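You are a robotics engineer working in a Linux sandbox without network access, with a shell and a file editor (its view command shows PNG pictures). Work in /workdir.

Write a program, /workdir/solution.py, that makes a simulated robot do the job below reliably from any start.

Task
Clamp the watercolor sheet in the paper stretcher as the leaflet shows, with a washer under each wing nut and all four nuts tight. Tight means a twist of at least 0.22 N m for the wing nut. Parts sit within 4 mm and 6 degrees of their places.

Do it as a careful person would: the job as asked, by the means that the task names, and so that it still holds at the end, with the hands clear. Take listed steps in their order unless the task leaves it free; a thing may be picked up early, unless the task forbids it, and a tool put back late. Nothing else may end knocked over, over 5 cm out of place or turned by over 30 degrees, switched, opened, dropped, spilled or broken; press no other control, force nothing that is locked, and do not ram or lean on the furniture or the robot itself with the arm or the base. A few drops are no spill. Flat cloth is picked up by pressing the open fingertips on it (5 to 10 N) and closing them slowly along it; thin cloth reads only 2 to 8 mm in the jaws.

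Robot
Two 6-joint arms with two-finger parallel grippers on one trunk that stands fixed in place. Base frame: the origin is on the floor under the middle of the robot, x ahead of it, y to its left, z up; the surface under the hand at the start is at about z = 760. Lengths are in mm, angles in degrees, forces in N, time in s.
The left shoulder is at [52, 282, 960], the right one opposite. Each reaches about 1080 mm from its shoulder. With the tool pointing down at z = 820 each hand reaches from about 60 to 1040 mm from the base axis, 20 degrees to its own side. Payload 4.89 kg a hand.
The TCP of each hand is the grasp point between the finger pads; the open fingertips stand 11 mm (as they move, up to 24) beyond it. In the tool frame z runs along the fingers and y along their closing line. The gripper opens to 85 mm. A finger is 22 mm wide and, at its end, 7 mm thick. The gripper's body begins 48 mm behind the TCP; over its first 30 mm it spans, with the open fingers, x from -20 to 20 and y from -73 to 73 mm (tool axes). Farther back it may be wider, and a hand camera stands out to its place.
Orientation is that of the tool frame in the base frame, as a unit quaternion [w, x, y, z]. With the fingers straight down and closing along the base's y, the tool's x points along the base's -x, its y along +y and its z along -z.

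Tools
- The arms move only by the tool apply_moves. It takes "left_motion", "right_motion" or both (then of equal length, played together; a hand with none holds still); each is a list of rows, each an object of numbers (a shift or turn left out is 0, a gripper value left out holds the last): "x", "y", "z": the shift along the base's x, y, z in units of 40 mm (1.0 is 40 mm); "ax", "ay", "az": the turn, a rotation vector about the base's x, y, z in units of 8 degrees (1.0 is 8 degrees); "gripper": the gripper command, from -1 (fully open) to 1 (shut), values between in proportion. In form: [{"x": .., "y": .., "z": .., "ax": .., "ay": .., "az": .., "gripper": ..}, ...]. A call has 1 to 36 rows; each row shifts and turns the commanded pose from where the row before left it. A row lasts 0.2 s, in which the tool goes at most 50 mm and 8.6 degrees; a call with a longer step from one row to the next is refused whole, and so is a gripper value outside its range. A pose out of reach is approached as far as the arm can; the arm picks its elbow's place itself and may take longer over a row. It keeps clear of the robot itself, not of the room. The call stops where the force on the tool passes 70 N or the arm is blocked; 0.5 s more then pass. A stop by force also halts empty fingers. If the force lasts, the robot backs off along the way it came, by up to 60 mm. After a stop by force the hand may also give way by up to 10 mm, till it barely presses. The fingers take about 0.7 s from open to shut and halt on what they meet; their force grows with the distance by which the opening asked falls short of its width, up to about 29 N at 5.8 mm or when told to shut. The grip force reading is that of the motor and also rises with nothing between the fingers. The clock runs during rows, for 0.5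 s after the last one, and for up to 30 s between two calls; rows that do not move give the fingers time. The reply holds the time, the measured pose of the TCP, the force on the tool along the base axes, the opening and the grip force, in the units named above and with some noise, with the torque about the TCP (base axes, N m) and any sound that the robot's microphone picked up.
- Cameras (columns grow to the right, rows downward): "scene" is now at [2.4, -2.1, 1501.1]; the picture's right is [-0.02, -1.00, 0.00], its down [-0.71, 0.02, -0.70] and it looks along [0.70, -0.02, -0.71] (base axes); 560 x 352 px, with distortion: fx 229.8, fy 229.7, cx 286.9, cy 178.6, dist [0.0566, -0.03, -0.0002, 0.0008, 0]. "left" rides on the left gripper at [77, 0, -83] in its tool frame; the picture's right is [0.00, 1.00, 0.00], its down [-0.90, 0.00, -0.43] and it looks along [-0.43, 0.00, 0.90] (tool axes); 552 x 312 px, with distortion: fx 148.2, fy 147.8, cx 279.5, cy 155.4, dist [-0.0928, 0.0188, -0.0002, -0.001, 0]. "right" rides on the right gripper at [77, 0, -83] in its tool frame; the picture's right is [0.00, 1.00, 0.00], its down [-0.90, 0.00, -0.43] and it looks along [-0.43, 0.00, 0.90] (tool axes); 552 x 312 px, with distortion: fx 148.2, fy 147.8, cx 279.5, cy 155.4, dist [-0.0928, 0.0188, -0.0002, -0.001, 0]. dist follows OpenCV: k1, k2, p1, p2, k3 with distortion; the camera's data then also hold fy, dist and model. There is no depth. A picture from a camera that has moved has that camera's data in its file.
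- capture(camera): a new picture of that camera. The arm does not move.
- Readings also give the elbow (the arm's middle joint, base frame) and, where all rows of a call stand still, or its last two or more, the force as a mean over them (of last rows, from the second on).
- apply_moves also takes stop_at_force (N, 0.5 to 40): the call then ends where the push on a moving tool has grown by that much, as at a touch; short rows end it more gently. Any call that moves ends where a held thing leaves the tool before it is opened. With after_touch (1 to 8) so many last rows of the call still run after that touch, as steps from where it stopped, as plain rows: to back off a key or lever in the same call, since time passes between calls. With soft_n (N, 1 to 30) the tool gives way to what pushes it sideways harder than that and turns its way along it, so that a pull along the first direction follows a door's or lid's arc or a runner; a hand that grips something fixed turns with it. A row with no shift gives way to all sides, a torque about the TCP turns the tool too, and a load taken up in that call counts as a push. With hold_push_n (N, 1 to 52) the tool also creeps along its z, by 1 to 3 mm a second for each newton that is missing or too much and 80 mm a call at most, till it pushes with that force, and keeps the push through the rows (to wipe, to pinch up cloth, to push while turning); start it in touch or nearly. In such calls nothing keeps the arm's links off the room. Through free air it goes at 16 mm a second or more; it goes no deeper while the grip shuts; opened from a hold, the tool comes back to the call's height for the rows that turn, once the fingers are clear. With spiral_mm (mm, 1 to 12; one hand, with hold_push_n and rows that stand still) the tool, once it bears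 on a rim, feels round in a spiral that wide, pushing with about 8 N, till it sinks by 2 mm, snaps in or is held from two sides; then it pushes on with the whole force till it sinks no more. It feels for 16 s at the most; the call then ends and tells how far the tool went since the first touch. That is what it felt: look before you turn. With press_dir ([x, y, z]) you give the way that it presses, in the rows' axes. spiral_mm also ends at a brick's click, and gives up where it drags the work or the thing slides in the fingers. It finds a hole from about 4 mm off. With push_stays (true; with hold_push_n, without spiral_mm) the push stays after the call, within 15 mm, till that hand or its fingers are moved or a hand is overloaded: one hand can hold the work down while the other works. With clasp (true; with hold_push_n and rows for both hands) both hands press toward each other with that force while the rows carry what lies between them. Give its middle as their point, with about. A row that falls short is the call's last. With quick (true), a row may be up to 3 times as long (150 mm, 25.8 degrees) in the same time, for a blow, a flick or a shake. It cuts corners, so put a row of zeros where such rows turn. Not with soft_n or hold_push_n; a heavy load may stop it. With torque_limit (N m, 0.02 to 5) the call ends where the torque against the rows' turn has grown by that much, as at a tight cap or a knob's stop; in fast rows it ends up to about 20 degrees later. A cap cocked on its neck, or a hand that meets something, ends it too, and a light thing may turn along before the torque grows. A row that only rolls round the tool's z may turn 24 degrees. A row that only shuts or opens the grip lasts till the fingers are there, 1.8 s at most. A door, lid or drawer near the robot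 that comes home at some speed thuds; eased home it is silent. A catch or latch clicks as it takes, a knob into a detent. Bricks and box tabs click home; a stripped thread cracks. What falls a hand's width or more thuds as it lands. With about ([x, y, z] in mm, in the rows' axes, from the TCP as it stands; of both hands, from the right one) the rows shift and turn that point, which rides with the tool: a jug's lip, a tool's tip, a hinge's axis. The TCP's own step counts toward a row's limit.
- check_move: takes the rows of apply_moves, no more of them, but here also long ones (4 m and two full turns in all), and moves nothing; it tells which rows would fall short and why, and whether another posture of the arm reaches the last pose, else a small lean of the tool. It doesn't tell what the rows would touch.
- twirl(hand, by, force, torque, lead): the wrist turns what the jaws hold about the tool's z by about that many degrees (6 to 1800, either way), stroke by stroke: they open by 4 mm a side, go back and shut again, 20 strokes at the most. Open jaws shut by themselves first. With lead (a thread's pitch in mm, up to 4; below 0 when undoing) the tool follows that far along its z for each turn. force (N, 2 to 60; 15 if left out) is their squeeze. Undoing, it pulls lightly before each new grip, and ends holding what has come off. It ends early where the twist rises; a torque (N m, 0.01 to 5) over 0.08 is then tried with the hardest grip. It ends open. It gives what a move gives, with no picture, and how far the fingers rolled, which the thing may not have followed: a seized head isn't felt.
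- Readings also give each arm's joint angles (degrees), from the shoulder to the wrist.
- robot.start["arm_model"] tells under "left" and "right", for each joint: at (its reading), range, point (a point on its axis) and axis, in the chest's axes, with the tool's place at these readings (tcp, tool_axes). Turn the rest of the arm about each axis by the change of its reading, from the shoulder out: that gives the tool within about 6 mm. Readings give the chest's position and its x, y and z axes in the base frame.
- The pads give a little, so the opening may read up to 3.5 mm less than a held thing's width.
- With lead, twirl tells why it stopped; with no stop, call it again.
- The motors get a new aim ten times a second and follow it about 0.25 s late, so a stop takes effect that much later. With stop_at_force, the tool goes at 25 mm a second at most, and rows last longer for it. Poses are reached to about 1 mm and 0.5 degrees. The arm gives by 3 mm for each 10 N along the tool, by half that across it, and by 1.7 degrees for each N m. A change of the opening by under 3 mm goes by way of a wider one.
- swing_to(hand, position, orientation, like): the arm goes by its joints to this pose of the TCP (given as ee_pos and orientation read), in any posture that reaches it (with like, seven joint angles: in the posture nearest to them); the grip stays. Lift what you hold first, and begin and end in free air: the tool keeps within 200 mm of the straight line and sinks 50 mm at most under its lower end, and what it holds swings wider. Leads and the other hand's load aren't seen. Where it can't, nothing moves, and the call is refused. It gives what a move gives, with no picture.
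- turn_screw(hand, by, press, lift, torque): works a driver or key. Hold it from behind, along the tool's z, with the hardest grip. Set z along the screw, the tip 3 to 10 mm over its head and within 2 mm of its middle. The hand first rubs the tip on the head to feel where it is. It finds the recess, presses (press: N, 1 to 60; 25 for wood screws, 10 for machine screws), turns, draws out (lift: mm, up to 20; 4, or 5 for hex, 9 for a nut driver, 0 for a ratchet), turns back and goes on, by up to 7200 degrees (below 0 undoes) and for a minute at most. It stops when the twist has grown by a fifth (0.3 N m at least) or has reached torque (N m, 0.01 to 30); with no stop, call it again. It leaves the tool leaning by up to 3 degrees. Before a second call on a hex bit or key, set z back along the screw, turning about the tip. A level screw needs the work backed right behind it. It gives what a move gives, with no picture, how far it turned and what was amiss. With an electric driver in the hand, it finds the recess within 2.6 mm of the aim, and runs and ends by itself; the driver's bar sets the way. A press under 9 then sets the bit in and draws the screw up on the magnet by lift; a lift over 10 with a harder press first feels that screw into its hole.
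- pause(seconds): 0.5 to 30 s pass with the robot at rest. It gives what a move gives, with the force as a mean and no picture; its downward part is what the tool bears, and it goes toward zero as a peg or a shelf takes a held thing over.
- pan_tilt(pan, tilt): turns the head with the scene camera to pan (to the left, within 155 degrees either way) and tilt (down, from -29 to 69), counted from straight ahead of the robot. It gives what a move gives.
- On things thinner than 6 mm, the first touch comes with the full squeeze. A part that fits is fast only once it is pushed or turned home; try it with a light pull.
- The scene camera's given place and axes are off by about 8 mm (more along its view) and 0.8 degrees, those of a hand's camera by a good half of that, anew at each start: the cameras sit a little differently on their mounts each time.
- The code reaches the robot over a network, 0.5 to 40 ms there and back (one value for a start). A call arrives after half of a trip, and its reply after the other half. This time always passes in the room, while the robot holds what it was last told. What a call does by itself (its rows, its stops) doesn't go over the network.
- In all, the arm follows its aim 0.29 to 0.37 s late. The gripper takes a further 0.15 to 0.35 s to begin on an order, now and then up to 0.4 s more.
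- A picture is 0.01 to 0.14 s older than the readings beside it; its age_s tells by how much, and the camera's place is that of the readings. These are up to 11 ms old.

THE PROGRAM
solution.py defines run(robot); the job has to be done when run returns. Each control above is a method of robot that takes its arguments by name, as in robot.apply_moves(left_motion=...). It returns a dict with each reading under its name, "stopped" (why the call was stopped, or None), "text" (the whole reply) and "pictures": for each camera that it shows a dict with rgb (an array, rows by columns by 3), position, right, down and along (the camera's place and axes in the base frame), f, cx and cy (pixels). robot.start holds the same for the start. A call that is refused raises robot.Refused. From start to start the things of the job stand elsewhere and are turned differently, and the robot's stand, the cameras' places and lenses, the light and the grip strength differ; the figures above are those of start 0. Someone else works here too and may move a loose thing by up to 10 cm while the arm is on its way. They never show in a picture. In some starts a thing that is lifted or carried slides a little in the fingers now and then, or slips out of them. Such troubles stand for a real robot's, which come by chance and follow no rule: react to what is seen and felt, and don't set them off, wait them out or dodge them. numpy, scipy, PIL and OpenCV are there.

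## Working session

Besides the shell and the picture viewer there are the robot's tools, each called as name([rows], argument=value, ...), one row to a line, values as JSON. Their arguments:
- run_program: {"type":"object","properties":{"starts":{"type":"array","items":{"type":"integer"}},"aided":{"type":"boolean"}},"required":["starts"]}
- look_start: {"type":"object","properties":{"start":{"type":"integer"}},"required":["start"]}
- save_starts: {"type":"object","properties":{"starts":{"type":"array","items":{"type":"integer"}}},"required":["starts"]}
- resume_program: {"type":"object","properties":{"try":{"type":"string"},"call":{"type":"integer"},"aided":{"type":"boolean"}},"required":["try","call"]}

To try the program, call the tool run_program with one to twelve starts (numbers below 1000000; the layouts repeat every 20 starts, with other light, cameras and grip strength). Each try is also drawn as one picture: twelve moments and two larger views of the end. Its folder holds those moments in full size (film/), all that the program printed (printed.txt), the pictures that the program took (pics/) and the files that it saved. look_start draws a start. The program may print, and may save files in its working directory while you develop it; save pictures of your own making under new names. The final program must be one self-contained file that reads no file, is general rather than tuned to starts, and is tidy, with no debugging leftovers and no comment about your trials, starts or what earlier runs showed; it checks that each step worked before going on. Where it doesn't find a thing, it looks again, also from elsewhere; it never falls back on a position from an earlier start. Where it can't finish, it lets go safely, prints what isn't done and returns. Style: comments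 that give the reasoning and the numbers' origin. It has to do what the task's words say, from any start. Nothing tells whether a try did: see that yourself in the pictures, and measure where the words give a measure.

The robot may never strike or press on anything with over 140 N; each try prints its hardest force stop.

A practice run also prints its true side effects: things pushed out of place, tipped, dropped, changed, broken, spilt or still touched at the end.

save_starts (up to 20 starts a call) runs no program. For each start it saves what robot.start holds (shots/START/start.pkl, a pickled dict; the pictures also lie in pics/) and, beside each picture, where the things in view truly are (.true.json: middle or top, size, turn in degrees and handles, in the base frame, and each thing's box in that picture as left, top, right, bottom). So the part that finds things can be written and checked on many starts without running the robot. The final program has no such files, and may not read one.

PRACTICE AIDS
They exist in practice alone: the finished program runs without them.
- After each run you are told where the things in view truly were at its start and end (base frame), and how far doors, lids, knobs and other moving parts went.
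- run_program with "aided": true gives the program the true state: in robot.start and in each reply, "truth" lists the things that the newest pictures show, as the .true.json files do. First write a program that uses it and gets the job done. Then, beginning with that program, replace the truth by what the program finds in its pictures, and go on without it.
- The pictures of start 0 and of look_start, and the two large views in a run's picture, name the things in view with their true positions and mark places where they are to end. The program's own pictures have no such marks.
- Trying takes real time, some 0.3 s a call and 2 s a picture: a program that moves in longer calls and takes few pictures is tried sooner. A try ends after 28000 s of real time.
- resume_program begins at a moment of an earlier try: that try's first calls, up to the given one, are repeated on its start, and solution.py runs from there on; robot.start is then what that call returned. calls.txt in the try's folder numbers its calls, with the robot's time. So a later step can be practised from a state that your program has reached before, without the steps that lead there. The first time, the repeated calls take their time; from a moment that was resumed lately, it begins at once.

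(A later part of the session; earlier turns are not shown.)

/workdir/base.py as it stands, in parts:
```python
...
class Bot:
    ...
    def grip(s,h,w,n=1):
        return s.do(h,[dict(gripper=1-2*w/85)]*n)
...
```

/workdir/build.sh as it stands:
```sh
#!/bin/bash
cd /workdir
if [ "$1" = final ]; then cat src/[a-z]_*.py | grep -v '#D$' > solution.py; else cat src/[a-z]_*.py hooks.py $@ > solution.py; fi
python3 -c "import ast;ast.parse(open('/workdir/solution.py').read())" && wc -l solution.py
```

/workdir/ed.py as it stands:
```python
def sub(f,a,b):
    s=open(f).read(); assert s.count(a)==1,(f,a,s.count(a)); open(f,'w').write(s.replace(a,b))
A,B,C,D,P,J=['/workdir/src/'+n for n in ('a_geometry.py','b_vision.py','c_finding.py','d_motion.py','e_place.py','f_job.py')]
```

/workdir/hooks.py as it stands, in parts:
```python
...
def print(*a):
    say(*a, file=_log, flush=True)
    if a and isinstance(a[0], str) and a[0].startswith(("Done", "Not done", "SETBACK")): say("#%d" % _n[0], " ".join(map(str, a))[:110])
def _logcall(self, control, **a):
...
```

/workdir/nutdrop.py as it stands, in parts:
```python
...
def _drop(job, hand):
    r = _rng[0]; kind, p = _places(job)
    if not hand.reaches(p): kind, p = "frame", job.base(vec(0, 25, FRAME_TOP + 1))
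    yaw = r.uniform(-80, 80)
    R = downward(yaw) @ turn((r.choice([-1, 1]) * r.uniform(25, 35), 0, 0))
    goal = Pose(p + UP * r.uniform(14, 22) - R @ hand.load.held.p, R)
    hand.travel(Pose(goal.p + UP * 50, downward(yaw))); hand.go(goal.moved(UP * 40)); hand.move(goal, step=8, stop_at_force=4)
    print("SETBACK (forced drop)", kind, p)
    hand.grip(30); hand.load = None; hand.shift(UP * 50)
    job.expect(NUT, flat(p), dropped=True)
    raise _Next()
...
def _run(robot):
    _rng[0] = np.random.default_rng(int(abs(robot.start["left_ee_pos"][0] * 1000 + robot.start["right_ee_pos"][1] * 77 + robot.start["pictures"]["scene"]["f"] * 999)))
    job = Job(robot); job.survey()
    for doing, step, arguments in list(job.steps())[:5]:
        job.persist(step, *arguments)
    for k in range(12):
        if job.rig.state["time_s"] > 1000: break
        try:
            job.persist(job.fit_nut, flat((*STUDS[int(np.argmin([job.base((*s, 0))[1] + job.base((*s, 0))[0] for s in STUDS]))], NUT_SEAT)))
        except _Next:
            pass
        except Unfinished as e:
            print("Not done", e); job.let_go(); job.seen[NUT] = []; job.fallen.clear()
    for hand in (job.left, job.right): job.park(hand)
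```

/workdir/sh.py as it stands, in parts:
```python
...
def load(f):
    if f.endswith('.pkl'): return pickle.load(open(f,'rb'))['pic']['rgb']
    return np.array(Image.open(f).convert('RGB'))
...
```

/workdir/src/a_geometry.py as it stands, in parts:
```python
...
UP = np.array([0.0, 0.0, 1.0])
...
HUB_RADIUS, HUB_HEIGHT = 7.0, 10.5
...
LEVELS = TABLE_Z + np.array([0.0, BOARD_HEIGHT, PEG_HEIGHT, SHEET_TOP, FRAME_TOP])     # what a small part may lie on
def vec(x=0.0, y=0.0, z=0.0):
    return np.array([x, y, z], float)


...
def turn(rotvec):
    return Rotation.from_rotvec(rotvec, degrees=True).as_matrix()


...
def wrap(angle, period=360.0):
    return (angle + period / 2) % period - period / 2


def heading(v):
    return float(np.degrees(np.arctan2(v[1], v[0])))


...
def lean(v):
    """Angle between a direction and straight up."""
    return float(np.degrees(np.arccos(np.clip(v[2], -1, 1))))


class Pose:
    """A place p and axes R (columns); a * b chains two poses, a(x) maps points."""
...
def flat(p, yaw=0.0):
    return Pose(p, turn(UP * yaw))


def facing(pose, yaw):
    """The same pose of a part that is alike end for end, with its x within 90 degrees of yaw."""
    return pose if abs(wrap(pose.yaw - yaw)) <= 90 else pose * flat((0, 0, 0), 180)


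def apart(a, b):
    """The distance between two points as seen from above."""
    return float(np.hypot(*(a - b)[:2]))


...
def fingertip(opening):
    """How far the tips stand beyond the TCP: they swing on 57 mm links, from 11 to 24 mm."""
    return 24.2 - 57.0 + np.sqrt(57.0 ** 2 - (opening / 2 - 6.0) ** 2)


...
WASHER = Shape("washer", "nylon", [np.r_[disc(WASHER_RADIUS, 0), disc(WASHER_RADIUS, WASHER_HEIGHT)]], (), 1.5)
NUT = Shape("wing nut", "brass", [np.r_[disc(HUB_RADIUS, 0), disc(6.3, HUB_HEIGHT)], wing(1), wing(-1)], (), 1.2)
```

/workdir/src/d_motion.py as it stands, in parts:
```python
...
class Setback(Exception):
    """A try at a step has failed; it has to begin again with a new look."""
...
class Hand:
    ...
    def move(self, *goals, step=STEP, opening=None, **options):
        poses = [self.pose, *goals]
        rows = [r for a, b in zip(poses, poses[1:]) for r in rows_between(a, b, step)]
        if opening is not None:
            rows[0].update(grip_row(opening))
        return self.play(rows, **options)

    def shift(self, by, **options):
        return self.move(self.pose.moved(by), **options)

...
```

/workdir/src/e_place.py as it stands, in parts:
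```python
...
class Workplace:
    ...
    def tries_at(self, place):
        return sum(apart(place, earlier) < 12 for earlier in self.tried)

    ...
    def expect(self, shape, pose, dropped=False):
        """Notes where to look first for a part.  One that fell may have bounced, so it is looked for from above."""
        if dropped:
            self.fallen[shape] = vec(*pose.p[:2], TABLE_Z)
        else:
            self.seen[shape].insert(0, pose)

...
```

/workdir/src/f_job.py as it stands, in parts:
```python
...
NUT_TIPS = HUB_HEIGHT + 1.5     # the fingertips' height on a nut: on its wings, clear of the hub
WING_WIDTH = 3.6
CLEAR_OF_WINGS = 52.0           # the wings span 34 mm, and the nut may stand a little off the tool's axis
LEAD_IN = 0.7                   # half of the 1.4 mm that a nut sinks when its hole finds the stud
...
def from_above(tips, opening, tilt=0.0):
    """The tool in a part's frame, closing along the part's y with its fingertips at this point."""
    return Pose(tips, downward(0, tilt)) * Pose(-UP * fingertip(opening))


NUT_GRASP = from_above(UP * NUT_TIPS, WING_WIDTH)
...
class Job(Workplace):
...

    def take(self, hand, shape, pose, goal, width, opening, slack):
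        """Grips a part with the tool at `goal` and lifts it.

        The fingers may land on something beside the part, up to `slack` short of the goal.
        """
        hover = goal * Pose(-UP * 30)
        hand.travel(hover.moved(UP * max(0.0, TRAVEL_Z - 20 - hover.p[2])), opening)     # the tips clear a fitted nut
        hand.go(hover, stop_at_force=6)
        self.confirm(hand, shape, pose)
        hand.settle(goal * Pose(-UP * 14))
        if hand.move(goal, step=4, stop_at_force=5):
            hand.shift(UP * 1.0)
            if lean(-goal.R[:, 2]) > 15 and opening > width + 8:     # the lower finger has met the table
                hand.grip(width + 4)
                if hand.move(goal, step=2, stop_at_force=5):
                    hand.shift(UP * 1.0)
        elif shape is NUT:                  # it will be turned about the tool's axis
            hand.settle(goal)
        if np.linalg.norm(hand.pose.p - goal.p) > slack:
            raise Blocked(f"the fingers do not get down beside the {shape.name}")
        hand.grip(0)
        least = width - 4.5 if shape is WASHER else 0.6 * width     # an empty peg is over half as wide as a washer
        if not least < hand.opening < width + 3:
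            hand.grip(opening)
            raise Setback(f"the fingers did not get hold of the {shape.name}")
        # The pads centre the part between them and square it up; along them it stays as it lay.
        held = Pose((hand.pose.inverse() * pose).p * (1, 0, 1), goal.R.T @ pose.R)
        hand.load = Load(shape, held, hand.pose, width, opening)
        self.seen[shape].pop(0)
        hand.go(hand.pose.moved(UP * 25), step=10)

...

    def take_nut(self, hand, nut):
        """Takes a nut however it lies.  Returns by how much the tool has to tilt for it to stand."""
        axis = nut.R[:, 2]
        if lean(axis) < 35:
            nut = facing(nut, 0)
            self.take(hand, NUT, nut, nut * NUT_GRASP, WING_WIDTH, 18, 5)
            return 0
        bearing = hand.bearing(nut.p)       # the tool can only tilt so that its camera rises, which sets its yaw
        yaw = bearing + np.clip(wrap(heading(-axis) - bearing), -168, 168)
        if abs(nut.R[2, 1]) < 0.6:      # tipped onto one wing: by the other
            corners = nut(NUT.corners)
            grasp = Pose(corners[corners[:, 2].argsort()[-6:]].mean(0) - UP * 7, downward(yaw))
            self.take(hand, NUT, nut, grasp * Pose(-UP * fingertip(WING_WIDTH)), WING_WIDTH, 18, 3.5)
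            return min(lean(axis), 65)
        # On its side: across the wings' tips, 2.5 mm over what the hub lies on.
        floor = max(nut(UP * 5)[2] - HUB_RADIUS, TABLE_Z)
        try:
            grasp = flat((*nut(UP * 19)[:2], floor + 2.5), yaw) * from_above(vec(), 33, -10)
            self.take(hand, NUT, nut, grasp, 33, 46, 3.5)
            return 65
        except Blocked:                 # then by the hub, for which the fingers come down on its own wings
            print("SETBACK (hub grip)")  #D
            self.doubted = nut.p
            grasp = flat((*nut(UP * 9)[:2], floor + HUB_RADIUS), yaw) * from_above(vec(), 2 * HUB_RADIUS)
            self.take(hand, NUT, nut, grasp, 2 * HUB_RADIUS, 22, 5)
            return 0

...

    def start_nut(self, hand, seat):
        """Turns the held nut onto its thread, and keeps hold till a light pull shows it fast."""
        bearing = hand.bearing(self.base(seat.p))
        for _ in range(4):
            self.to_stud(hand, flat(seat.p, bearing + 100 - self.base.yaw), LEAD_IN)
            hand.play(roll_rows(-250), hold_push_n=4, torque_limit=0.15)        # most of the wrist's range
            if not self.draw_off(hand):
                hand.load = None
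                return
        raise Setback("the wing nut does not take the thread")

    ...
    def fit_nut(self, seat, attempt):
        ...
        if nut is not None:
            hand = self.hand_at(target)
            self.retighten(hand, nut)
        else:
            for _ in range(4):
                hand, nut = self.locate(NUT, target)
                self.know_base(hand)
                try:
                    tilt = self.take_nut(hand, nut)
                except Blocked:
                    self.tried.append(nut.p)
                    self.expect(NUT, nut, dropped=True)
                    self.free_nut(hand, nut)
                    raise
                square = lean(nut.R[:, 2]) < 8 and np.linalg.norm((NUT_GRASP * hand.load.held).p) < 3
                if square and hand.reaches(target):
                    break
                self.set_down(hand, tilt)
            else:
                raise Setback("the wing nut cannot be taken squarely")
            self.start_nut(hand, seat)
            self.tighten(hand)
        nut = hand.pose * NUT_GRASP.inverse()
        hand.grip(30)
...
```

```bash
cd /workdir && cat > nl.py <<'EOF'
import sys,re,glob
# per take of a nut: pose, lowest z, width after the grip
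for run in sys.argv[1:]:
    print(run)
    L=open(glob.glob('runs/%s*/log.txt'%run)[0]).read().split('\n')
    n=0
    for i,l in enumerate(L):
        m=re.match(r'#(\d+)',l)
        if m: n=int(m.group(1))
        if l.startswith('locate wing nut') and 'None' not in l:
            s=re.sub(r'np.float64|array|[()]','',l.split('->')[1]); s=re.sub(r' +',' ',s)
            q=re.sub(r'np.float64|array|[()]','',L[i-1]).split(',')[-2] if L[i-1].startswith('  nut') else ''
            out=[];last=None;on=False
            for k in L[i+1:i+70]:
                if k.startswith('locate'): break
                if k.startswith('take'): on=True
                if k.startswith('SETBACK'): out.append('['+k[8:].replace('the fingers ','')[:14]+']')
                if k.startswith('STAND'): out.append('STAND'); break
                m=re.match(r'#\d+ t\d+ \w n\d+ \[\s*(\S+)\s+(\S+)\s+(\S+?)\s*\].* w (\S+)(.*)',k)
                if m and on:
                    w=float(m.group(4))
                    if 'stopped' in m.group(5): out.append('stop@%s'%m.group(3))
                    if last is not None and w<last-2: out.append('z%s w%.1f'%(m.group(3),w))
                    last=w
            print(' #%d'%n,s,'q',q,' '.join(out))
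EOF
python3 nl.py 032_start309 032_start316 032_start304 032_start319| cut -c1-170; cat t33.py
```

```text
032_start309
 #220  [ 547. , -464.95, 768. ], 97.8, 0.0 q  0.63 z803.9 w3.1 [(forced drop) ] z836.3 w20.0
 #244  [ 607.5 , -247.01, 779.86], 169.7, 120.7 q  0.72 z795.8 w0.0 [did not get ho] z846.3 w20.0
 #264  [ 611.43, -251.54, 779.6 ], 134.9, 120.7 q  0.74 z795.7 w10.7 [did not get ho] z847.3 w19.8
 #286  [ 608.98, -258.23, 774.17], 108.5, 86.0 q  0.64 stop@799.2 [(hub grip)] z848.6 w22.1 stop@800.5 z804.7 w0.0 [did not get ho] z842. w19.9
 #319  [ 607.5 , -253.24, 776.23], 105.3, 89.5 q  0.61 stop@799.2 [(hub grip)] z847.2 w21.9 stop@804.9 z804.9 w0.1 [did not get ho]
 #349  [ 607.23, -249.77, 774.97], 104.7, 85.9 q  0.6 stop@793.6 z793.6 w0.2 [did not get ho] z841.9 w19.6
 #370  [ 591.86, -229.87, 775.22], 45.9, 89.6 q  0.69 stop@797.7 [(hub grip)] z848.8 w22.5 z804.5 w0.0 [did not get ho]
 #397  [ 592.83, -228.58, 775.28], 45.9, 86.6 q  0.67 stop@797.8 [(hub grip)] z847.1 w22.5 z804.9 w0.0 [did not get ho] z842.4 w19.9
 #430  [ 593.43, -227.99, 775.3 ], 47.6, 86.1 q  0.69 stop@798.4 [(hub grip)] z848.7 w21.8 z804.5 w0.1 [did not get ho] z840.9 w19.9
 #462  [ 594.39, -227.1 , 775.41], 50.6, 86.6 q  0.68 stop@798.7 [(hub grip)] z848.7 w22.1 z804.5 w0.1 [did not get ho] z842.4 w20.2
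 #490  [ 594.9 , -226.34, 774.95], 52.5, 85.3 q  0.68 stop@798.9 [(hub grip)] z848.4 w21.9 z800.9 w10.3 stop@813.7 z813.7 w0.0 [the right hand] z837.5 w20.1
 #528  [ 656.74, -527.84, 760. ], 106.3, 0.0 q  0.65 z796.5 w3.2 [(forced drop) ] z837.3 w20.3
 #557  [ 705.43, -531.34, 766.5 ], 68.2, 90.1 q  0.72 z789.3 w23.0 z809.9 w3.4 [the wing nut h] z838.8 w19.3
 #579  [ 693.93, -518.46, 760. ], 150.2, 0.0 q  0.68 z795.1 w3.2 [(forced drop) ] z837. w20.5
 #611  [ 727.56, -253.43, 775.28], 164.7, 91.9 q  0.64 z794.5 w10.1 [did not get ho] z841.4 w20.2
 #630  [ 733.66, -260.06, 773.88], 155.3, 86.8 q  0.68 z792.5 w3.2 [did not get ho] z841.3 w20.0
 #652  [ 751.58, -277.37, 775.05], 86.0, 124.9 q  0.75 z793.3 w9.8 [did not get ho] z843.4 w20.0
 #675  [ 748.41, -272.66, 769.04], 80.4, 84.7 q  0.7 z792.3 w3.1 [did not get ho] z837.1 w20.0
 #697  [ 733.79, -267.82, 762.69], -0.5, 24.4 q  0.74 z795.7 w3.3 STAND
 #729  [631.11, -23.52, 780.8 ], 0.1, 0.0 q  0.6 z816.8 w3.5 [(forced drop) ]
032_start316
 #203  [ 567.83, -426.56, 768. ], 15.8, 0.0 q  0.67 z803.6 w3.7 [(forced drop) ] z838. w19.8
 #234  [ 615.01, -199.16, 779.68], -170.1, 122.2 q  0.71 z796.1 w11.0 [did not get ho] z847.1 w20.1
 #259  [ 611.08, -200.79, 775.22], -128.9, 91.4 q  0.64 stop@797.5 [(hub grip)] z849.6 w21.9 stop@800.4 z804.8 w0.0 [did not get ho]
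 #289  [ 612.05, -199.89, 774.94], -129.2, 90.8 q  0.69 stop@796.9 [(hub grip)] z848.1 w22.1 z800.6 w10.6 stop@820.4 z820.4 w0.0 [the right hand] z839.7 w20.1
 #324  [ 614.72, -188.92, 775.61], -168.6, 92.8 q  0.71 z796.5 w10.9 [did not get ho] z844.1 w20.0
 #349  [ 609.23, -191.02, 774.49], -153.9, 89.2 q  0.71 z793.2 w0.2 [did not get ho] z840.7 w20.1
 #374  [ 606.21, -200.49, 768. ], 173.1, 0.0 q  0.68 z803.7 w3.0 [(forced drop) ] z838.8 w19.8
 #401  [ 731.08, -209.03, 774.49], -31.6, 87.9 q  0.64 stop@799. [(hub grip)] z847.3 w22.1 z800.5 w10.9 stop@814.1 STAND
 #440  [688.91, 10.06, 788.74], -90.5, 93.1 q  0.69 z810.6 w22.1 stop@810.5 STAND
 #469  [680.54, 54.65, 780.8 ], 151.7, 0.0 q  0.63 z816.8 w3.2 [(forced drop) ] z840.2 w19.5
 #496  [ 752.83, -202.14, 780.06], 153.6, 120.2 q  0.77 z795.2 w0.2 [did not get ho] z849.4 w20.0
 #519  [ 750. , -207.29, 779.97], 153.6, 122.7 q  0.76 z798.3 w10.1 [did not get ho] z848. w20.1
 #540  [ 749.26, -208.58, 779.72], 154.3, 120.8 q  0.72 z796.3 w10.2 [did not get ho] z846.5 w19.9
 #564  [ 738.24, -211.89, 774.59], 162.7, 89.8 q  0.7 z793.2 w0.0 [did not get ho] z842.1 w20.1
 #589  [ 728.47, -217.31, 768. ], 106.8, 0.0 q  0.61 z804.1 w3.1 [(forced drop) ] z836.8 w19.8
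 #618  [722.22, 45.93, 780.8 ], 104.8, 0.0 q  0.6 stop@819.3 z820.2 w3.2 stop@820. STAND
 #646  [691.14, 12.78, 780.8 ], 0.0, 0.0 q  0.66 z816.8 w3.2 [(forced drop) ] z836.2 w20.2
 #672  [ 731.21, -204.24, 778.25], -103.6, 114.5 q  0.74 stop@798.7 [(hub grip)] z846.5 w22.4 z801. w10.6 stop@814.3 STAND
 #710  [691.45, 14.5 , 788.62], -90.3, 93.4 q  0.66 z810.2 w22.5 stop@810.3 STAND
 #740  [693.07, 55.44, 780.8 ], 36.7, 0.0 q  0.63 z816.9 w3.0 [(forced drop) ]
032_start304
 #216  [ 625.17, -452.13, 760. ], 96.7, 0.0 q  0.67 z795.7 w3.8 [(forced drop) ] z835.3 w20.2
 #242  [ 696.69, -421.23, 766.9 ], -0.2, 91.6 q  0.73 z789.7 w21.9 z809.7 w13.3 [the wing nut h] z838.4 w19.8
 #264  [ 718.23, -411.26, 760. ], 51.0, 0.0 q  0.65 z795.6 w3.3 [(forced drop) ] z838.1 w20.4
 #295  [641.35, -87.05, 766.74], -27.3, 90.0 q  0.71 stop@791.2 [(hub grip)] z848.8 w22.2 stop@795.3 [(drag) [1. 0. ] z831.2 w0.0 stop@797.1 [do not get dow] z838.1 w19.6
 #330  [642.06, -87.26, 766.96], -20.9, 89.4 q  0.75 stop@791.2 [(hub grip)] z848.7 w22.1 stop@795.2 [(drag) [0. 1. ] z832.6 w0.0 stop@797.1 [do not get dow] z836.1 w20.0
 #367  [642.29, -87.45, 766.29], -21.0, 87.3 q  0.72 stop@790.9 [(hub grip)] z848.2 w21.6 stop@795.3 [(drag) [-1.  0] z834. w0.1 stop@796.9 [do not get dow] z837.3 w20.6
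 #401  [641.64, -87.19, 766.61], -19.0, 89.4 q  0.74 stop@790.9 [(hub grip)] z847.5 w22.5 stop@795.2 z796.5 w0.1 [did not get ho] z834.5 w19.7
 #435  [639.27, -86.93, 766.15], -15.8, 88.2 q  0.74 stop@791.1 [(hub grip)] z848.1 w21.7 stop@795.1 [(drag) [ 0. -1] z832.7 w0.2 stop@796.7 [do not get dow] z837.7 w19.3
 #470  [636.44, -88.98, 767.02], -13.7, 90.0 q  0.72 stop@790.9 [(hub grip)] z848.2 w21.2 stop@795.1 z796.7 w0.0 [did not get ho] z834. w19.5
 #499  [636.05, -90.01, 767.05], -8.0, 84.9 q  0.69 stop@791. [(hub grip)] z848.4 w21.6 stop@795.2 z796.9 w0.0 [did not get ho] z835.4 w19.9
 #531  [637.01, -89.67, 766.94], -10.1, 86.8 q  0.73 stop@791.1 [(hub grip)] z848.4 w22.0 stop@795.4 z796.9 w0.0 [did not get ho] z834.3 w19.4
 #563  [635.86, -89.63, 766.57], -7.0, 87.7 q  0.7 stop@791.1 [(hub grip)] z846.4 w22.7 stop@795.3 [(drag) [1. 0. ] z830.8 w0.0 stop@797. [do not get dow] z836.3 w20.0
 #601  [636.94, -89.46, 767.14], -8.8, 90.3 q  0.71 stop@791.1 [(hub grip)] z847.4 w21.9 stop@795.3 stop@796.8 z796.8 w0.0 [did not get ho] z837.9 w19.5
 #641  [ 484.22, -168.31, 760. ], 86.0, 0.0 q  0.62 z795.8 w2.9 [(forced drop) ] z837.4 w19.9
 #669  [ 708.18, -197.72, 773.11], 135.5, 83.5 q  0.63 stop@795.1 [(hub grip)] z848. w21.6 stop@803.1 [(drag) [0. 1. ] z839. w0.1 stop@804.9 [do not get dow] z838.2 w20.0
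 #706  [ 707.91, -198.49, 774.09], 134.9, 86.2 q  0.62 stop@796.1 [(hub grip)] z849.6 w22.0 stop@803.1 [(drag) [-1.  0] z840.3 w0.1 stop@805. [do not get dow] z838.1 w20.
 #741  [ 708.03, -198.3 , 773.49], 135.0, 85.3 q  0.63 stop@793.8 z797.1 w24.5 stop@809.8 z809.8 w0.0 [the right hand] z839.8 w20.3
 #766  [638.09, -91.15, 766.28], -6.9, 91.5 q  0.71 stop@790.9 [(hub grip)] z847.8 w22.5 z792.6 w10.6 STAND
 #802  [632.93, 53.34, 788.9 ], -90.4, 92.7 q  0.69 z806.7 w0.0 [did not get ho] z856.2 w19.9
 #835  [ 714.13, -207.48, 773.41], 131.7, 80.8 q  0.61 stop@796.5 [(hub grip)] z850.4 w22.3 stop@800.4 z802. w9.7 STAND
 #874  [635.62, 58.78, 788.39], -89.7, 91.8 q  0.67 z806.6 w0.0 [did not get ho] z853.9 w19.8
 #894  [641.39, 79.3 , 788.7 ], -85.9, 92.1 q  0.62 z810. w22.4 stop@811.8 STAND
 #924  [642.45, 96.77, 780.8 ], 29.8, 0.0 q  0.66 z816.2 w3.3 [(forced drop) ]
032_start319
 #229  [ 538.57, -471.36, 768. ], 173.2, 0.0 q  0.69 z804.5 w3.6 [(forced drop) ] z838.5 w20.0
 #257  [ 692.16, -385.96, 776.75], -97.2, 95.4 q  0.58 z796.6 w22.8 stop@812.2 STAND
 #288  [656.74, -13.38, 780.8 ], 22.7, 0.0 q  0.62 z816.8 w3.0 [(forced drop) ] z838.6 w19.3
 #315  [ 593.66, -368.6 , 779.42], 134.0, 120.0 q  0.76 stop@799. [(hub grip)] z848.9 w21.6 z804.1 w0.1 [did not get ho] z845.4 w19.8
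 #345  [ 593.41, -373.8 , 775.52], 134.0, 87.7 q  0.69 z793.8 w0.0 [did not get ho] z841.4 w19.9
 #373  [ 593.02, -385.08, 774.79], 127.5, 86.7 q  0.68 z794.2 w0.2 [did not get ho] z840.9 w19.9
 #394  [ 591.52, -393.91, 768. ], 11.3, 0.0 q  0.71 z805. w3.5 [(forced drop) ] z837.2 w20.3
 #423  [ 721.57, -492. , 767.4 ], 55.7, 87.7 q  0.71 stop@788. [(hub grip)] z849.8 w22.1 z793. w10.5 stop@805.7 z805.7 w0.0 [the right hand] z838.9 w19.8
 #456  [ 724.43, -493.55, 768.26], 54.2, 90.6 q  0.71 z789.3 w21.7 stop@810.1 STAND
 #488  [646.12, -12.32, 780.8 ], 149.9, 0.0 q  0.65 z817.4 w3.1 [(forced drop) ] z836.9 w19.9
 #517  [ 561.26, -491.82, 766.39], -139.9, 80.9 q  0.68 stop@791.1 [(hub grip)] z847.4 w21.8 stop@795.4 z797.3 w0.0 [did not get ho] z833.1 w19.9
 #547  [ 560.11, -492.88, 767.17], -146.8, 87.4 q  0.72 stop@791.2 [(hub grip)] z849.6 w21.8 stop@795.2 z797.3 w0.0 [did not get ho]
 #583  [ 561.17, -493.03, 767.15], -156.5, 84.9 q  0.69 stop@791.2 [(hub grip)] z847.8 w22.1 stop@795.3 z797.2 w0.0 [did not get ho] z835.4 w19.8
 #614  [ 561.34, -493.65, 766.84], -160.4, 85.6 q  0.7 stop@791. [(hub grip)] z847.9 w22.0 stop@795.3 z797.1 w0.4 [did not get ho]
 #645  [ 561.96, -494.99, 768.48], -164.7, 92.6 q  0.7 stop@791.1 [(hub grip)] z847.9 w21.8 stop@795.4 z797. w0.0 [did not get ho] z836.1 w19.9
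 #679  [ 561.79, -496.56, 767.76], -164.3, 89.9 q  0.71 stop@791.2 [(hub grip)] z847.8 w21.9 stop@795.3 z797.1 w0.0 [did not get ho]
 #710  [ 559.98, -497.39, 767.76], -168.0, 90.2 q  0.7 stop@791.1 [(hub grip)] z849.1 w22.3 stop@795.4 z797. w0.0 [did not get ho]
 #743  [ 561.02, -497.34, 767.63], -170.6, 90.7 q  0.66 stop@791.1 [(hub grip)] z849.1 w22.0 stop@795.2 z797.1 w0.0 [did not get ho]
 #778  [ 560.44, -497.12, 767.37], -173.9, 90.2 q  0.66 stop@791.2 [(hub grip)] z848. w22.1 stop@795.3 z796.7 w0.3 [did not get ho] z832.8 w19.8
 #809  [ 559.41, -498.11, 767.31], -175.0, 89.7 q  0.67 stop@791.1 [(hub grip)] z850. w22.1 stop@795.2 z796.8 w0.1 [did not get ho]
from dev import *
r=sys.argv[1]
ns=[int(f[-8:-4]) for f in sorted(glob.glob('runs/%s/v*.pkl'%r))]
want=list(map(int,sys.argv[2:]))
ns=[n for n in ns if want[0]<=n<=want[1]] if len(want)==2 else want
print(ns)
ims=[]
for n in ns:
    v=lv(r,n); im=np.clip(v.rgb*1.3,0,255).astype('u1').copy(); cv2.putText(im,str(n),(5,20),0,0.7,(0,255,0),2); ims.append(im)
sheet(ims,k=1,cols=3)
```

```bash
cd /workdir && cp src_old10/* src/ && cat > e8.py <<'EOF'
from ed import *
s=open(J).read()
a=s.index('    def take_nut(self, hand, nut):'); b=s.index('    def start_nut(self')
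s=s[:a]+'''    def nut_grasps(self, hand, nut):
        """Ways to take a nut, best first: the fingertips' pose, its width there, the opening and the tilt to stand it."""
        axis = nut.R[:, 2]
        if lean(axis) < 35:             # by the wings' faces; beside a wall, across their tips
            across = facing(nut * flat(UP * 7, 90), 0)
            return ([(facing(nut, 0) * Pose(UP * NUT_TIPS), WING_WIDTH, 18, 0)]
                    + [(across * Pose((x, 0, 0)), WING_SPAN, 46, 0) for x in (6, -6)])
        bearing = hand.bearing(nut.p)   # the tool can only tilt so that its camera rises, which sets its yaw
        yaw = bearing + np.clip(wrap(heading(-axis) - bearing), -168, 168)
        corners = nut(NUT.corners)
        if abs(nut.R[2, 1]) < 0.6:      # tipped onto one wing: by the other
            top = corners[corners[:, 2].argsort()[-6:]].mean(0)
            return [(flat(top - UP * 7, yaw), WING_WIDTH, 18, min(lean(axis), 65))]
        floor = corners[:, 2].min()
        floor = min([*LEVELS, floor], key=lambda z: abs(z - floor) if z != floor else 3.0)
        self.variant = int(np.random.default_rng(int(nut.p[0] * 1000)).integers(3))  #D
        along = (19, 15, 14)[self.variant]  #D
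        by_tips = [(flat((*nut(UP * along)[:2], floor + 2.5), yaw) * Pose(R=turn((0, -10, 0))), WING_SPAN, 46, 65)]
        lower = -np.sign(nut.R[2, 0])
        by_hub = [(facing(flat((*nut((x, 0, HUB_HEIGHT / 2))[:2], floor + 8.5), yaw + 90), 0), HUB_HEIGHT, 20, 0)
                  for x in (5 * lower, -5 * lower)]
        return by_tips + by_hub if apart(nut.p, self.base.p) < 25 else by_hub + by_tips

    def take_nut(self, hand, nut):
        """Takes a nut however it lies.  Returns by how much the tool has to tilt for it to stand."""
        ways = self.nut_grasps(hand, nut)
        first = self.tries_at(nut.p) // 2 % len(ways) if apart(nut.p, self.base.p) >= 25 else 0
        self.tried.append(nut.p)
        for tips, width, opening, tilt in ways[first:] + ways[:first]:
            try:
                shut = 30 if width == WING_SPAN and (not tilt or self.variant == 1) else 0
                print("SETBACK (way", width, tilt and self.variant, ")")  #D
                self.take(hand, NUT, nut, tips * from_above(vec(), width), width, opening, 5 if opening == 18 else 3.5, shut)
                self.tried = []
                return tilt
            except Blocked:
                self.doubted = nut.p
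        self.expect(NUT, nut, dropped=True)         # perhaps another nut is in the way, which then has to go first
        raise Setback("the fingers do not get down beside the wing nut")

'''+s[b:]
open(J,'w').write(s)
sub(J,'''                try:
                    tilt = self.take_nut(hand, nut)
                except Blocked:             # perhaps by another nut, which then has to go first
                    self.tried.append(nut.p)
                    self.expect(NUT, nut, dropped=True)
                    raise
                square = lean(nut.R[:, 2]) < 8 and np.linalg.norm((NUT_GRASP * hand.load.held).p) < 3
''','''                tilt = self.take_nut(hand, nut)
                square = lean(nut.R[:, 2]) < 8 and np.linalg.norm((NUT_GRASP * hand.load.held).p) < 3
''')
sub(J,'WING_WIDTH = 3.6\n','WING_WIDTH, WING_SPAN = 3.6, 34.0\n')
sub(J,'def take(self, hand, shape, pose, goal, width, opening, slack):','def take(self, hand, shape, pose, goal, width, opening, slack, shut=0.0):')
sub(J,'''        if hand.move(goal, step=4, stop_at_force=5):
            hand.shift(UP * 1.0)
''','''        if hand.move(goal, step=4, stop_at_force=5):
            if fingertip(width) - fingertip(opening) > 0.5:         # the tips come forward as they shut
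                hand.shift(UP * 1.0)
''')
sub(J,'''        hand.grip(0)
        least = width - 4.5 if shape is WASHER else 0.6 * width     # an empty peg is over half as wide as a washer
''','''        hand.grip(shut)
        least = width - 4.5 if shape is WASHER else 0.6 * width     # an empty peg is over half as wide as a washer
        if shut: least = shut + 0.7  #D
        if width == HUB_HEIGHT: width = min(hand.opening, 20); least = 5  #D
        if width == WING_SPAN and not shut and self.variant == 2: width = hand.opening; least = 8  #D
''')
EOF
python3 e8.py && sed -i 's/r.uniform(14, 22)/r.uniform(18, 32)/; s/> 1000: break/> 1400: break/; s/range(12)/range(20)/' nutdrop.py && sed -i 's/if a and isinstance(a\[0\], str) and a\[0\].startswith(("Done", "Not done", "SETBACK"))/if a and isinstance(a[0], str) and a[0].startswith(("Done", "Not done") + ("SETBACK",) * ("_Next" not in globals()))/' hooks.py && ./build.sh nutdrop.py
```

```text
2065 solution.py
```

run_program(starts=[315,309,304,319], aided=true)

```text
start 315: the program ran to its end; ended at 1475 s after 1143 calls; force stops 0; side effects: none; picture: runs/033_start315/film.png
truly, at the start (base frame, mm): paper stretcher middle [560.0, 41.0, 784.0], turned 176.0 degrees; watercolor sheet middle [614.0, 300.0, 785.0], turned -90.0 degrees; short lap bar middle [488.0, -245.0, 783.0], turned -90.0 degrees; long lap bar middle [608.0, -285.0, 783.0], turned -90.0 degrees; short lap bar middle [545.0, -245.0, 783.0], turned -90.0 degrees; long lap bar middle [676.0, -267.0, 783.0], turned 79.0 degrees; nylon washer middle [493.0, 390.0, 777.0], turned -90.0 degrees; nylon washer middle [493.0, 330.0, 777.0], turned -90.0 degrees; nylon washer middle [493.0, 270.0, 777.0], turned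 -90.0 degrees; nylon washer middle [493.0, 210.0, 777.0], turned -90.0 degrees; wing nut middle [623.0, -422.0, 778.0], turned 162.0 degrees; wing nut middle [450.0, -252.0, 770.0], turned 101.0 degrees; wing nut middle [483.0, -484.0, 770.0], turned 15.0 degrees; wing nut middle [475.0, -531.0, 770.0], turned 3.0 degrees; stretcher bar board middle [578.0, -300.0, 768.0], turned -90.0 degrees; paper rest board middle [578.0, 300.0, 772.0], turned -90.0 degrees
truly, at the end (base frame, mm): paper stretcher middle [560.0, 41.0, 784.0], turned 176.0 degrees; watercolor sheet middle [562.0, 41.0, 780.0], turned 176.0 degrees; short lap bar middle [653.0, 35.0, 788.0], turned -94.0 degrees; long lap bar middle [557.0, -21.0, 788.0], turned 176.0 degrees; short lap bar middle [469.0, 47.0, 788.0], turned -94.0 degrees; long lap bar middle [565.0, 102.0, 788.0], turned -4.0 degrees; nylon washer middle [493.0, 390.0, 777.0], turned -90.0 degrees; nylon washer middle [493.0, 330.0, 777.0], turned -90.0 degrees; nylon washer middle [493.0, 270.0, 777.0], turned -90.0 degrees; nylon washer middle [493.0, 210.0, 777.0], turned -90.0 degrees; wing nut middle [512.0, -282.0, 778.0], turned -150.0 degrees; wing nut middle [525.0, -392.0, 774.0], turned -165.0 degrees; wing nut middle [483.0, -484.0, 770.0], turned 15.0 degrees; wing nut middle [475.0, -531.0, 770.0], turned 3.0 degrees; stretcher bar board middle [578.0, -300.0, 768.0], turned -90.0 degrees; paper rest board middle [578.0, 300.0, 772.0], turned -90.0 degrees
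truly, parts that move: watercolour set lid turns from 0 (shut) to 184 (open) degrees: -0 at the start, -0 to -0 on the way, -0 at the end

start 309: the program ran to its end; ended at 1496 s after 1160 calls; force stops 0; side effects: none; picture: runs/033_start309/film.png
truly, at the start (base frame, mm): paper stretcher middle [631.0, -26.0, 784.0], turned -89.0 degrees; watercolor sheet middle [664.0, 250.0, 785.0], turned -90.0 degrees; short lap bar middle [506.0, -273.0, 777.0], turned -72.0 degrees; long lap bar middle [658.0, -335.0, 783.0], turned -90.0 degrees; short lap bar middle [677.0, -199.0, 771.0], turned 1.0 degrees; long lap bar middle [734.0, -436.0, 775.0], turned -110.0 degrees; nylon washer middle [543.0, 340.0, 777.0], turned -90.0 degrees; nylon washer middle [543.0, 280.0, 777.0], turned -90.0 degrees; nylon washer middle [543.0, 220.0, 777.0], turned -90.0 degrees; nylon washer middle [543.0, 160.0, 777.0], turned -90.0 degrees; wing nut middle [658.0, -529.0, 770.0], turned -73.0 degrees; wing nut middle [487.0, -447.0, 770.0], turned 44.0 degrees; wing nut middle [548.0, -466.0, 778.0], turned -83.0 degrees; wing nut middle [607.0, -555.0, 770.0], turned -115.0 degrees; stretcher bar board middle [628.0, -350.0, 768.0], turned -90.0 degrees; paper rest board middle [628.0, 250.0, 772.0], turned -90.0 degrees
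truly, at the end (base frame, mm): paper stretcher middle [630.0, -27.0, 784.0], turned -89.0 degrees; watercolor sheet middle [632.0, -25.0, 781.0], turned -89.0 degrees; short lap bar middle [628.0, 66.0, 788.0], turned 1.0 degrees; long lap bar middle [570.0, -27.0, 788.0], turned -89.0 degrees; short lap bar middle [633.0, -118.0, 788.0], turned 1.0 degrees; long lap bar middle [692.0, -25.0, 788.0], turned -89.0 degrees; nylon washer middle [543.0, 340.0, 777.0], turned -90.0 degrees; nylon washer middle [543.0, 280.0, 777.0], turned -90.0 degrees; nylon washer middle [543.0, 220.0, 777.0], turned -90.0 degrees; nylon washer middle [543.0, 160.0, 777.0], turned -90.0 degrees; wing nut middle [636.0, -79.0, 791.0], turned -82.0 degrees; wing nut middle [487.0, -447.0, 770.0], turned 44.0 degrees; wing nut middle [710.0, -533.0, 767.0], turned -55.0 degrees; wing nut middle [625.0, -176.0, 767.0], turned 151.0 degrees; stretcher bar board middle [628.0, -350.0, 768.0], turned -90.0 degrees; empty half pan middle [845.0, -535.0, 767.0], turned -108.0 degrees
truly, parts that move: watercolour set lid turns from 0 (shut) to 184 (open) degrees: -0 at the start, -0 to -0 on the way, -0 at the end

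start 304: the program ran to its end; ended at 1435 s after 1106 calls; force stops 0; side effects: none; picture: runs/033_start304/film.png
truly, at the start (base frame, mm): paper stretcher middle [638.0, 49.0, 784.0], turned -91.0 degrees; watercolor sheet middle [666.0, 332.0, 785.0], turned -87.0 degrees; short lap bar middle [500.0, -283.0, 773.0], turned -83.0 degrees; long lap bar middle [658.0, -235.0, 783.0], turned -90.0 degrees; short lap bar middle [595.0, -195.0, 783.0], turned -90.0 degrees; long lap bar middle [731.0, -330.0, 780.0], turned -78.0 degrees; nylon washer middle [541.0, 416.0, 777.0], turned -87.0 degrees; nylon washer middle [544.0, 356.0, 777.0], turned -87.0 degrees; nylon washer middle [547.0, 296.0, 777.0], turned -87.0 degrees; nylon washer middle [550.0, 236.0, 777.0], turned -87.0 degrees; wing nut middle [579.0, -363.0, 778.0], turned 140.0 degrees; wing nut middle [485.0, -170.0, 770.0], turned -93.0 degrees; wing nut middle [626.0, -453.0, 770.0], turned -83.0 degrees; wing nut middle [530.0, -400.0, 770.0], turned 171.0 degrees; stretcher bar board middle [628.0, -250.0, 768.0], turned -90.0 degrees; paper rest board middle [630.0, 330.0, 772.0], turned -87.0 degrees
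truly, at the end (base frame, mm): paper stretcher middle [638.0, 49.0, 784.0], turned -91.0 degrees; watercolor sheet middle [640.0, 51.0, 781.0], turned -91.0 degrees; short lap bar middle [641.0, 142.0, 788.0], turned -1.0 degrees; long lap bar middle [700.0, 49.0, 788.0], turned -91.0 degrees; short lap bar middle [637.0, -43.0, 788.0], turned 179.0 degrees; long lap bar middle [578.0, 51.0, 788.0], turned -91.0 degrees; nylon washer middle [541.0, 416.0, 777.0], turned -87.0 degrees; nylon washer middle [544.0, 356.0, 777.0], turned -87.0 degrees; nylon washer middle [547.0, 296.0, 777.0], turned -87.0 degrees; nylon washer middle [550.0, 236.0, 777.0], turned -87.0 degrees; wing nut middle [606.0, 11.0, 791.0], turned -31.0 degrees; wing nut middle [485.0, -170.0, 770.0], turned -93.0 degrees; wing nut middle [584.0, -334.0, 775.0], turned -15.0 degrees; wing nut middle [530.0, -400.0, 770.0], turned 171.0 degrees; paper rest board middle [630.0, 330.0, 772.0], turned -87.0 degrees; stretcher bar board middle [628.0, -249.0, 768.0], turned -90.0 degrees
truly, parts that move: watercolour set lid turns from 0 (shut) to 184 (open) degrees: -0 at the start, -0 to -0 on the way, -0 at the end

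start 319: the program ran to its end; ended at 1423 s after 1140 calls; force stops 0; side effects: none; picture: runs/033_start319/film.png
truly, at the start (base frame, mm): paper stretcher middle [653.0, -57.0, 784.0], turned -90.0 degrees; watercolor sheet middle [666.0, 257.0, 785.0], turned -91.0 degrees; short lap bar middle [540.0, -348.0, 783.0], turned 85.0 degrees; long lap bar middle [658.0, -335.0, 783.0], turned -90.0 degrees; short lap bar middle [595.0, -295.0, 783.0], turned -90.0 degrees; long lap bar middle [741.0, -438.0, 779.0], turned 106.0 degrees; nylon washer middle [547.0, 348.0, 777.0], turned -91.0 degrees; nylon washer middle [546.0, 288.0, 777.0], turned -91.0 degrees; nylon washer middle [545.0, 228.0, 777.0], turned -91.0 degrees; nylon washer middle [544.0, 168.0, 777.0], turned -91.0 degrees; wing nut middle [488.0, -247.0, 770.0], turned 43.0 degrees; wing nut middle [622.0, -574.0, 770.0], turned -52.0 degrees; wing nut middle [503.0, -95.0, 770.0], turned -8.0 degrees; wing nut middle [538.0, -473.0, 778.0], turned -6.0 degrees; stretcher bar board middle [628.0, -350.0, 768.0], turned -90.0 degrees; paper rest board middle [630.0, 257.0, 772.0], turned -91.0 degrees
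truly, at the end (base frame, mm): paper stretcher middle [653.0, -57.0, 784.0], turned -90.0 degrees; watercolor sheet middle [655.0, -58.0, 781.0], turned -90.0 degrees; short lap bar middle [654.0, 35.0, 788.0], turned 0.0 degrees; long lap bar middle [714.0, -58.0, 788.0], turned -91.0 degrees; short lap bar middle [653.0, -149.0, 788.0], turned 0.0 degrees; long lap bar middle [591.0, -57.0, 788.0], turned 90.0 degrees; nylon washer middle [547.0, 348.0, 777.0], turned -91.0 degrees; nylon washer middle [546.0, 288.0, 777.0], turned -91.0 degrees; nylon washer middle [545.0, 228.0, 777.0], turned -91.0 degrees; nylon washer middle [544.0, 168.0, 777.0], turned -91.0 degrees; wing nut middle [488.0, -247.0, 770.0], turned 43.0 degrees; wing nut middle [571.0, -523.0, 767.0], turned 170.0 degrees; wing nut middle [626.0, -126.0, 788.0], turned -3.0 degrees; wing nut middle [660.0, -111.0, 787.0], turned 34.0 degrees; stretcher bar board middle [627.0, -349.0, 768.0], turned -90.0 degrees; paper rest board middle [630.0, 257.0, 772.0], turned -91.0 degrees
truly, parts that move: watercolour set lid turns from 0 (shut) to 184 (open) degrees: -0 at the start, -0 to -0 on the way, -0 at the end
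#860 Not done the right hand was stopped: stopped in row 4 (right hand): the force on the tool changed by as much a
```

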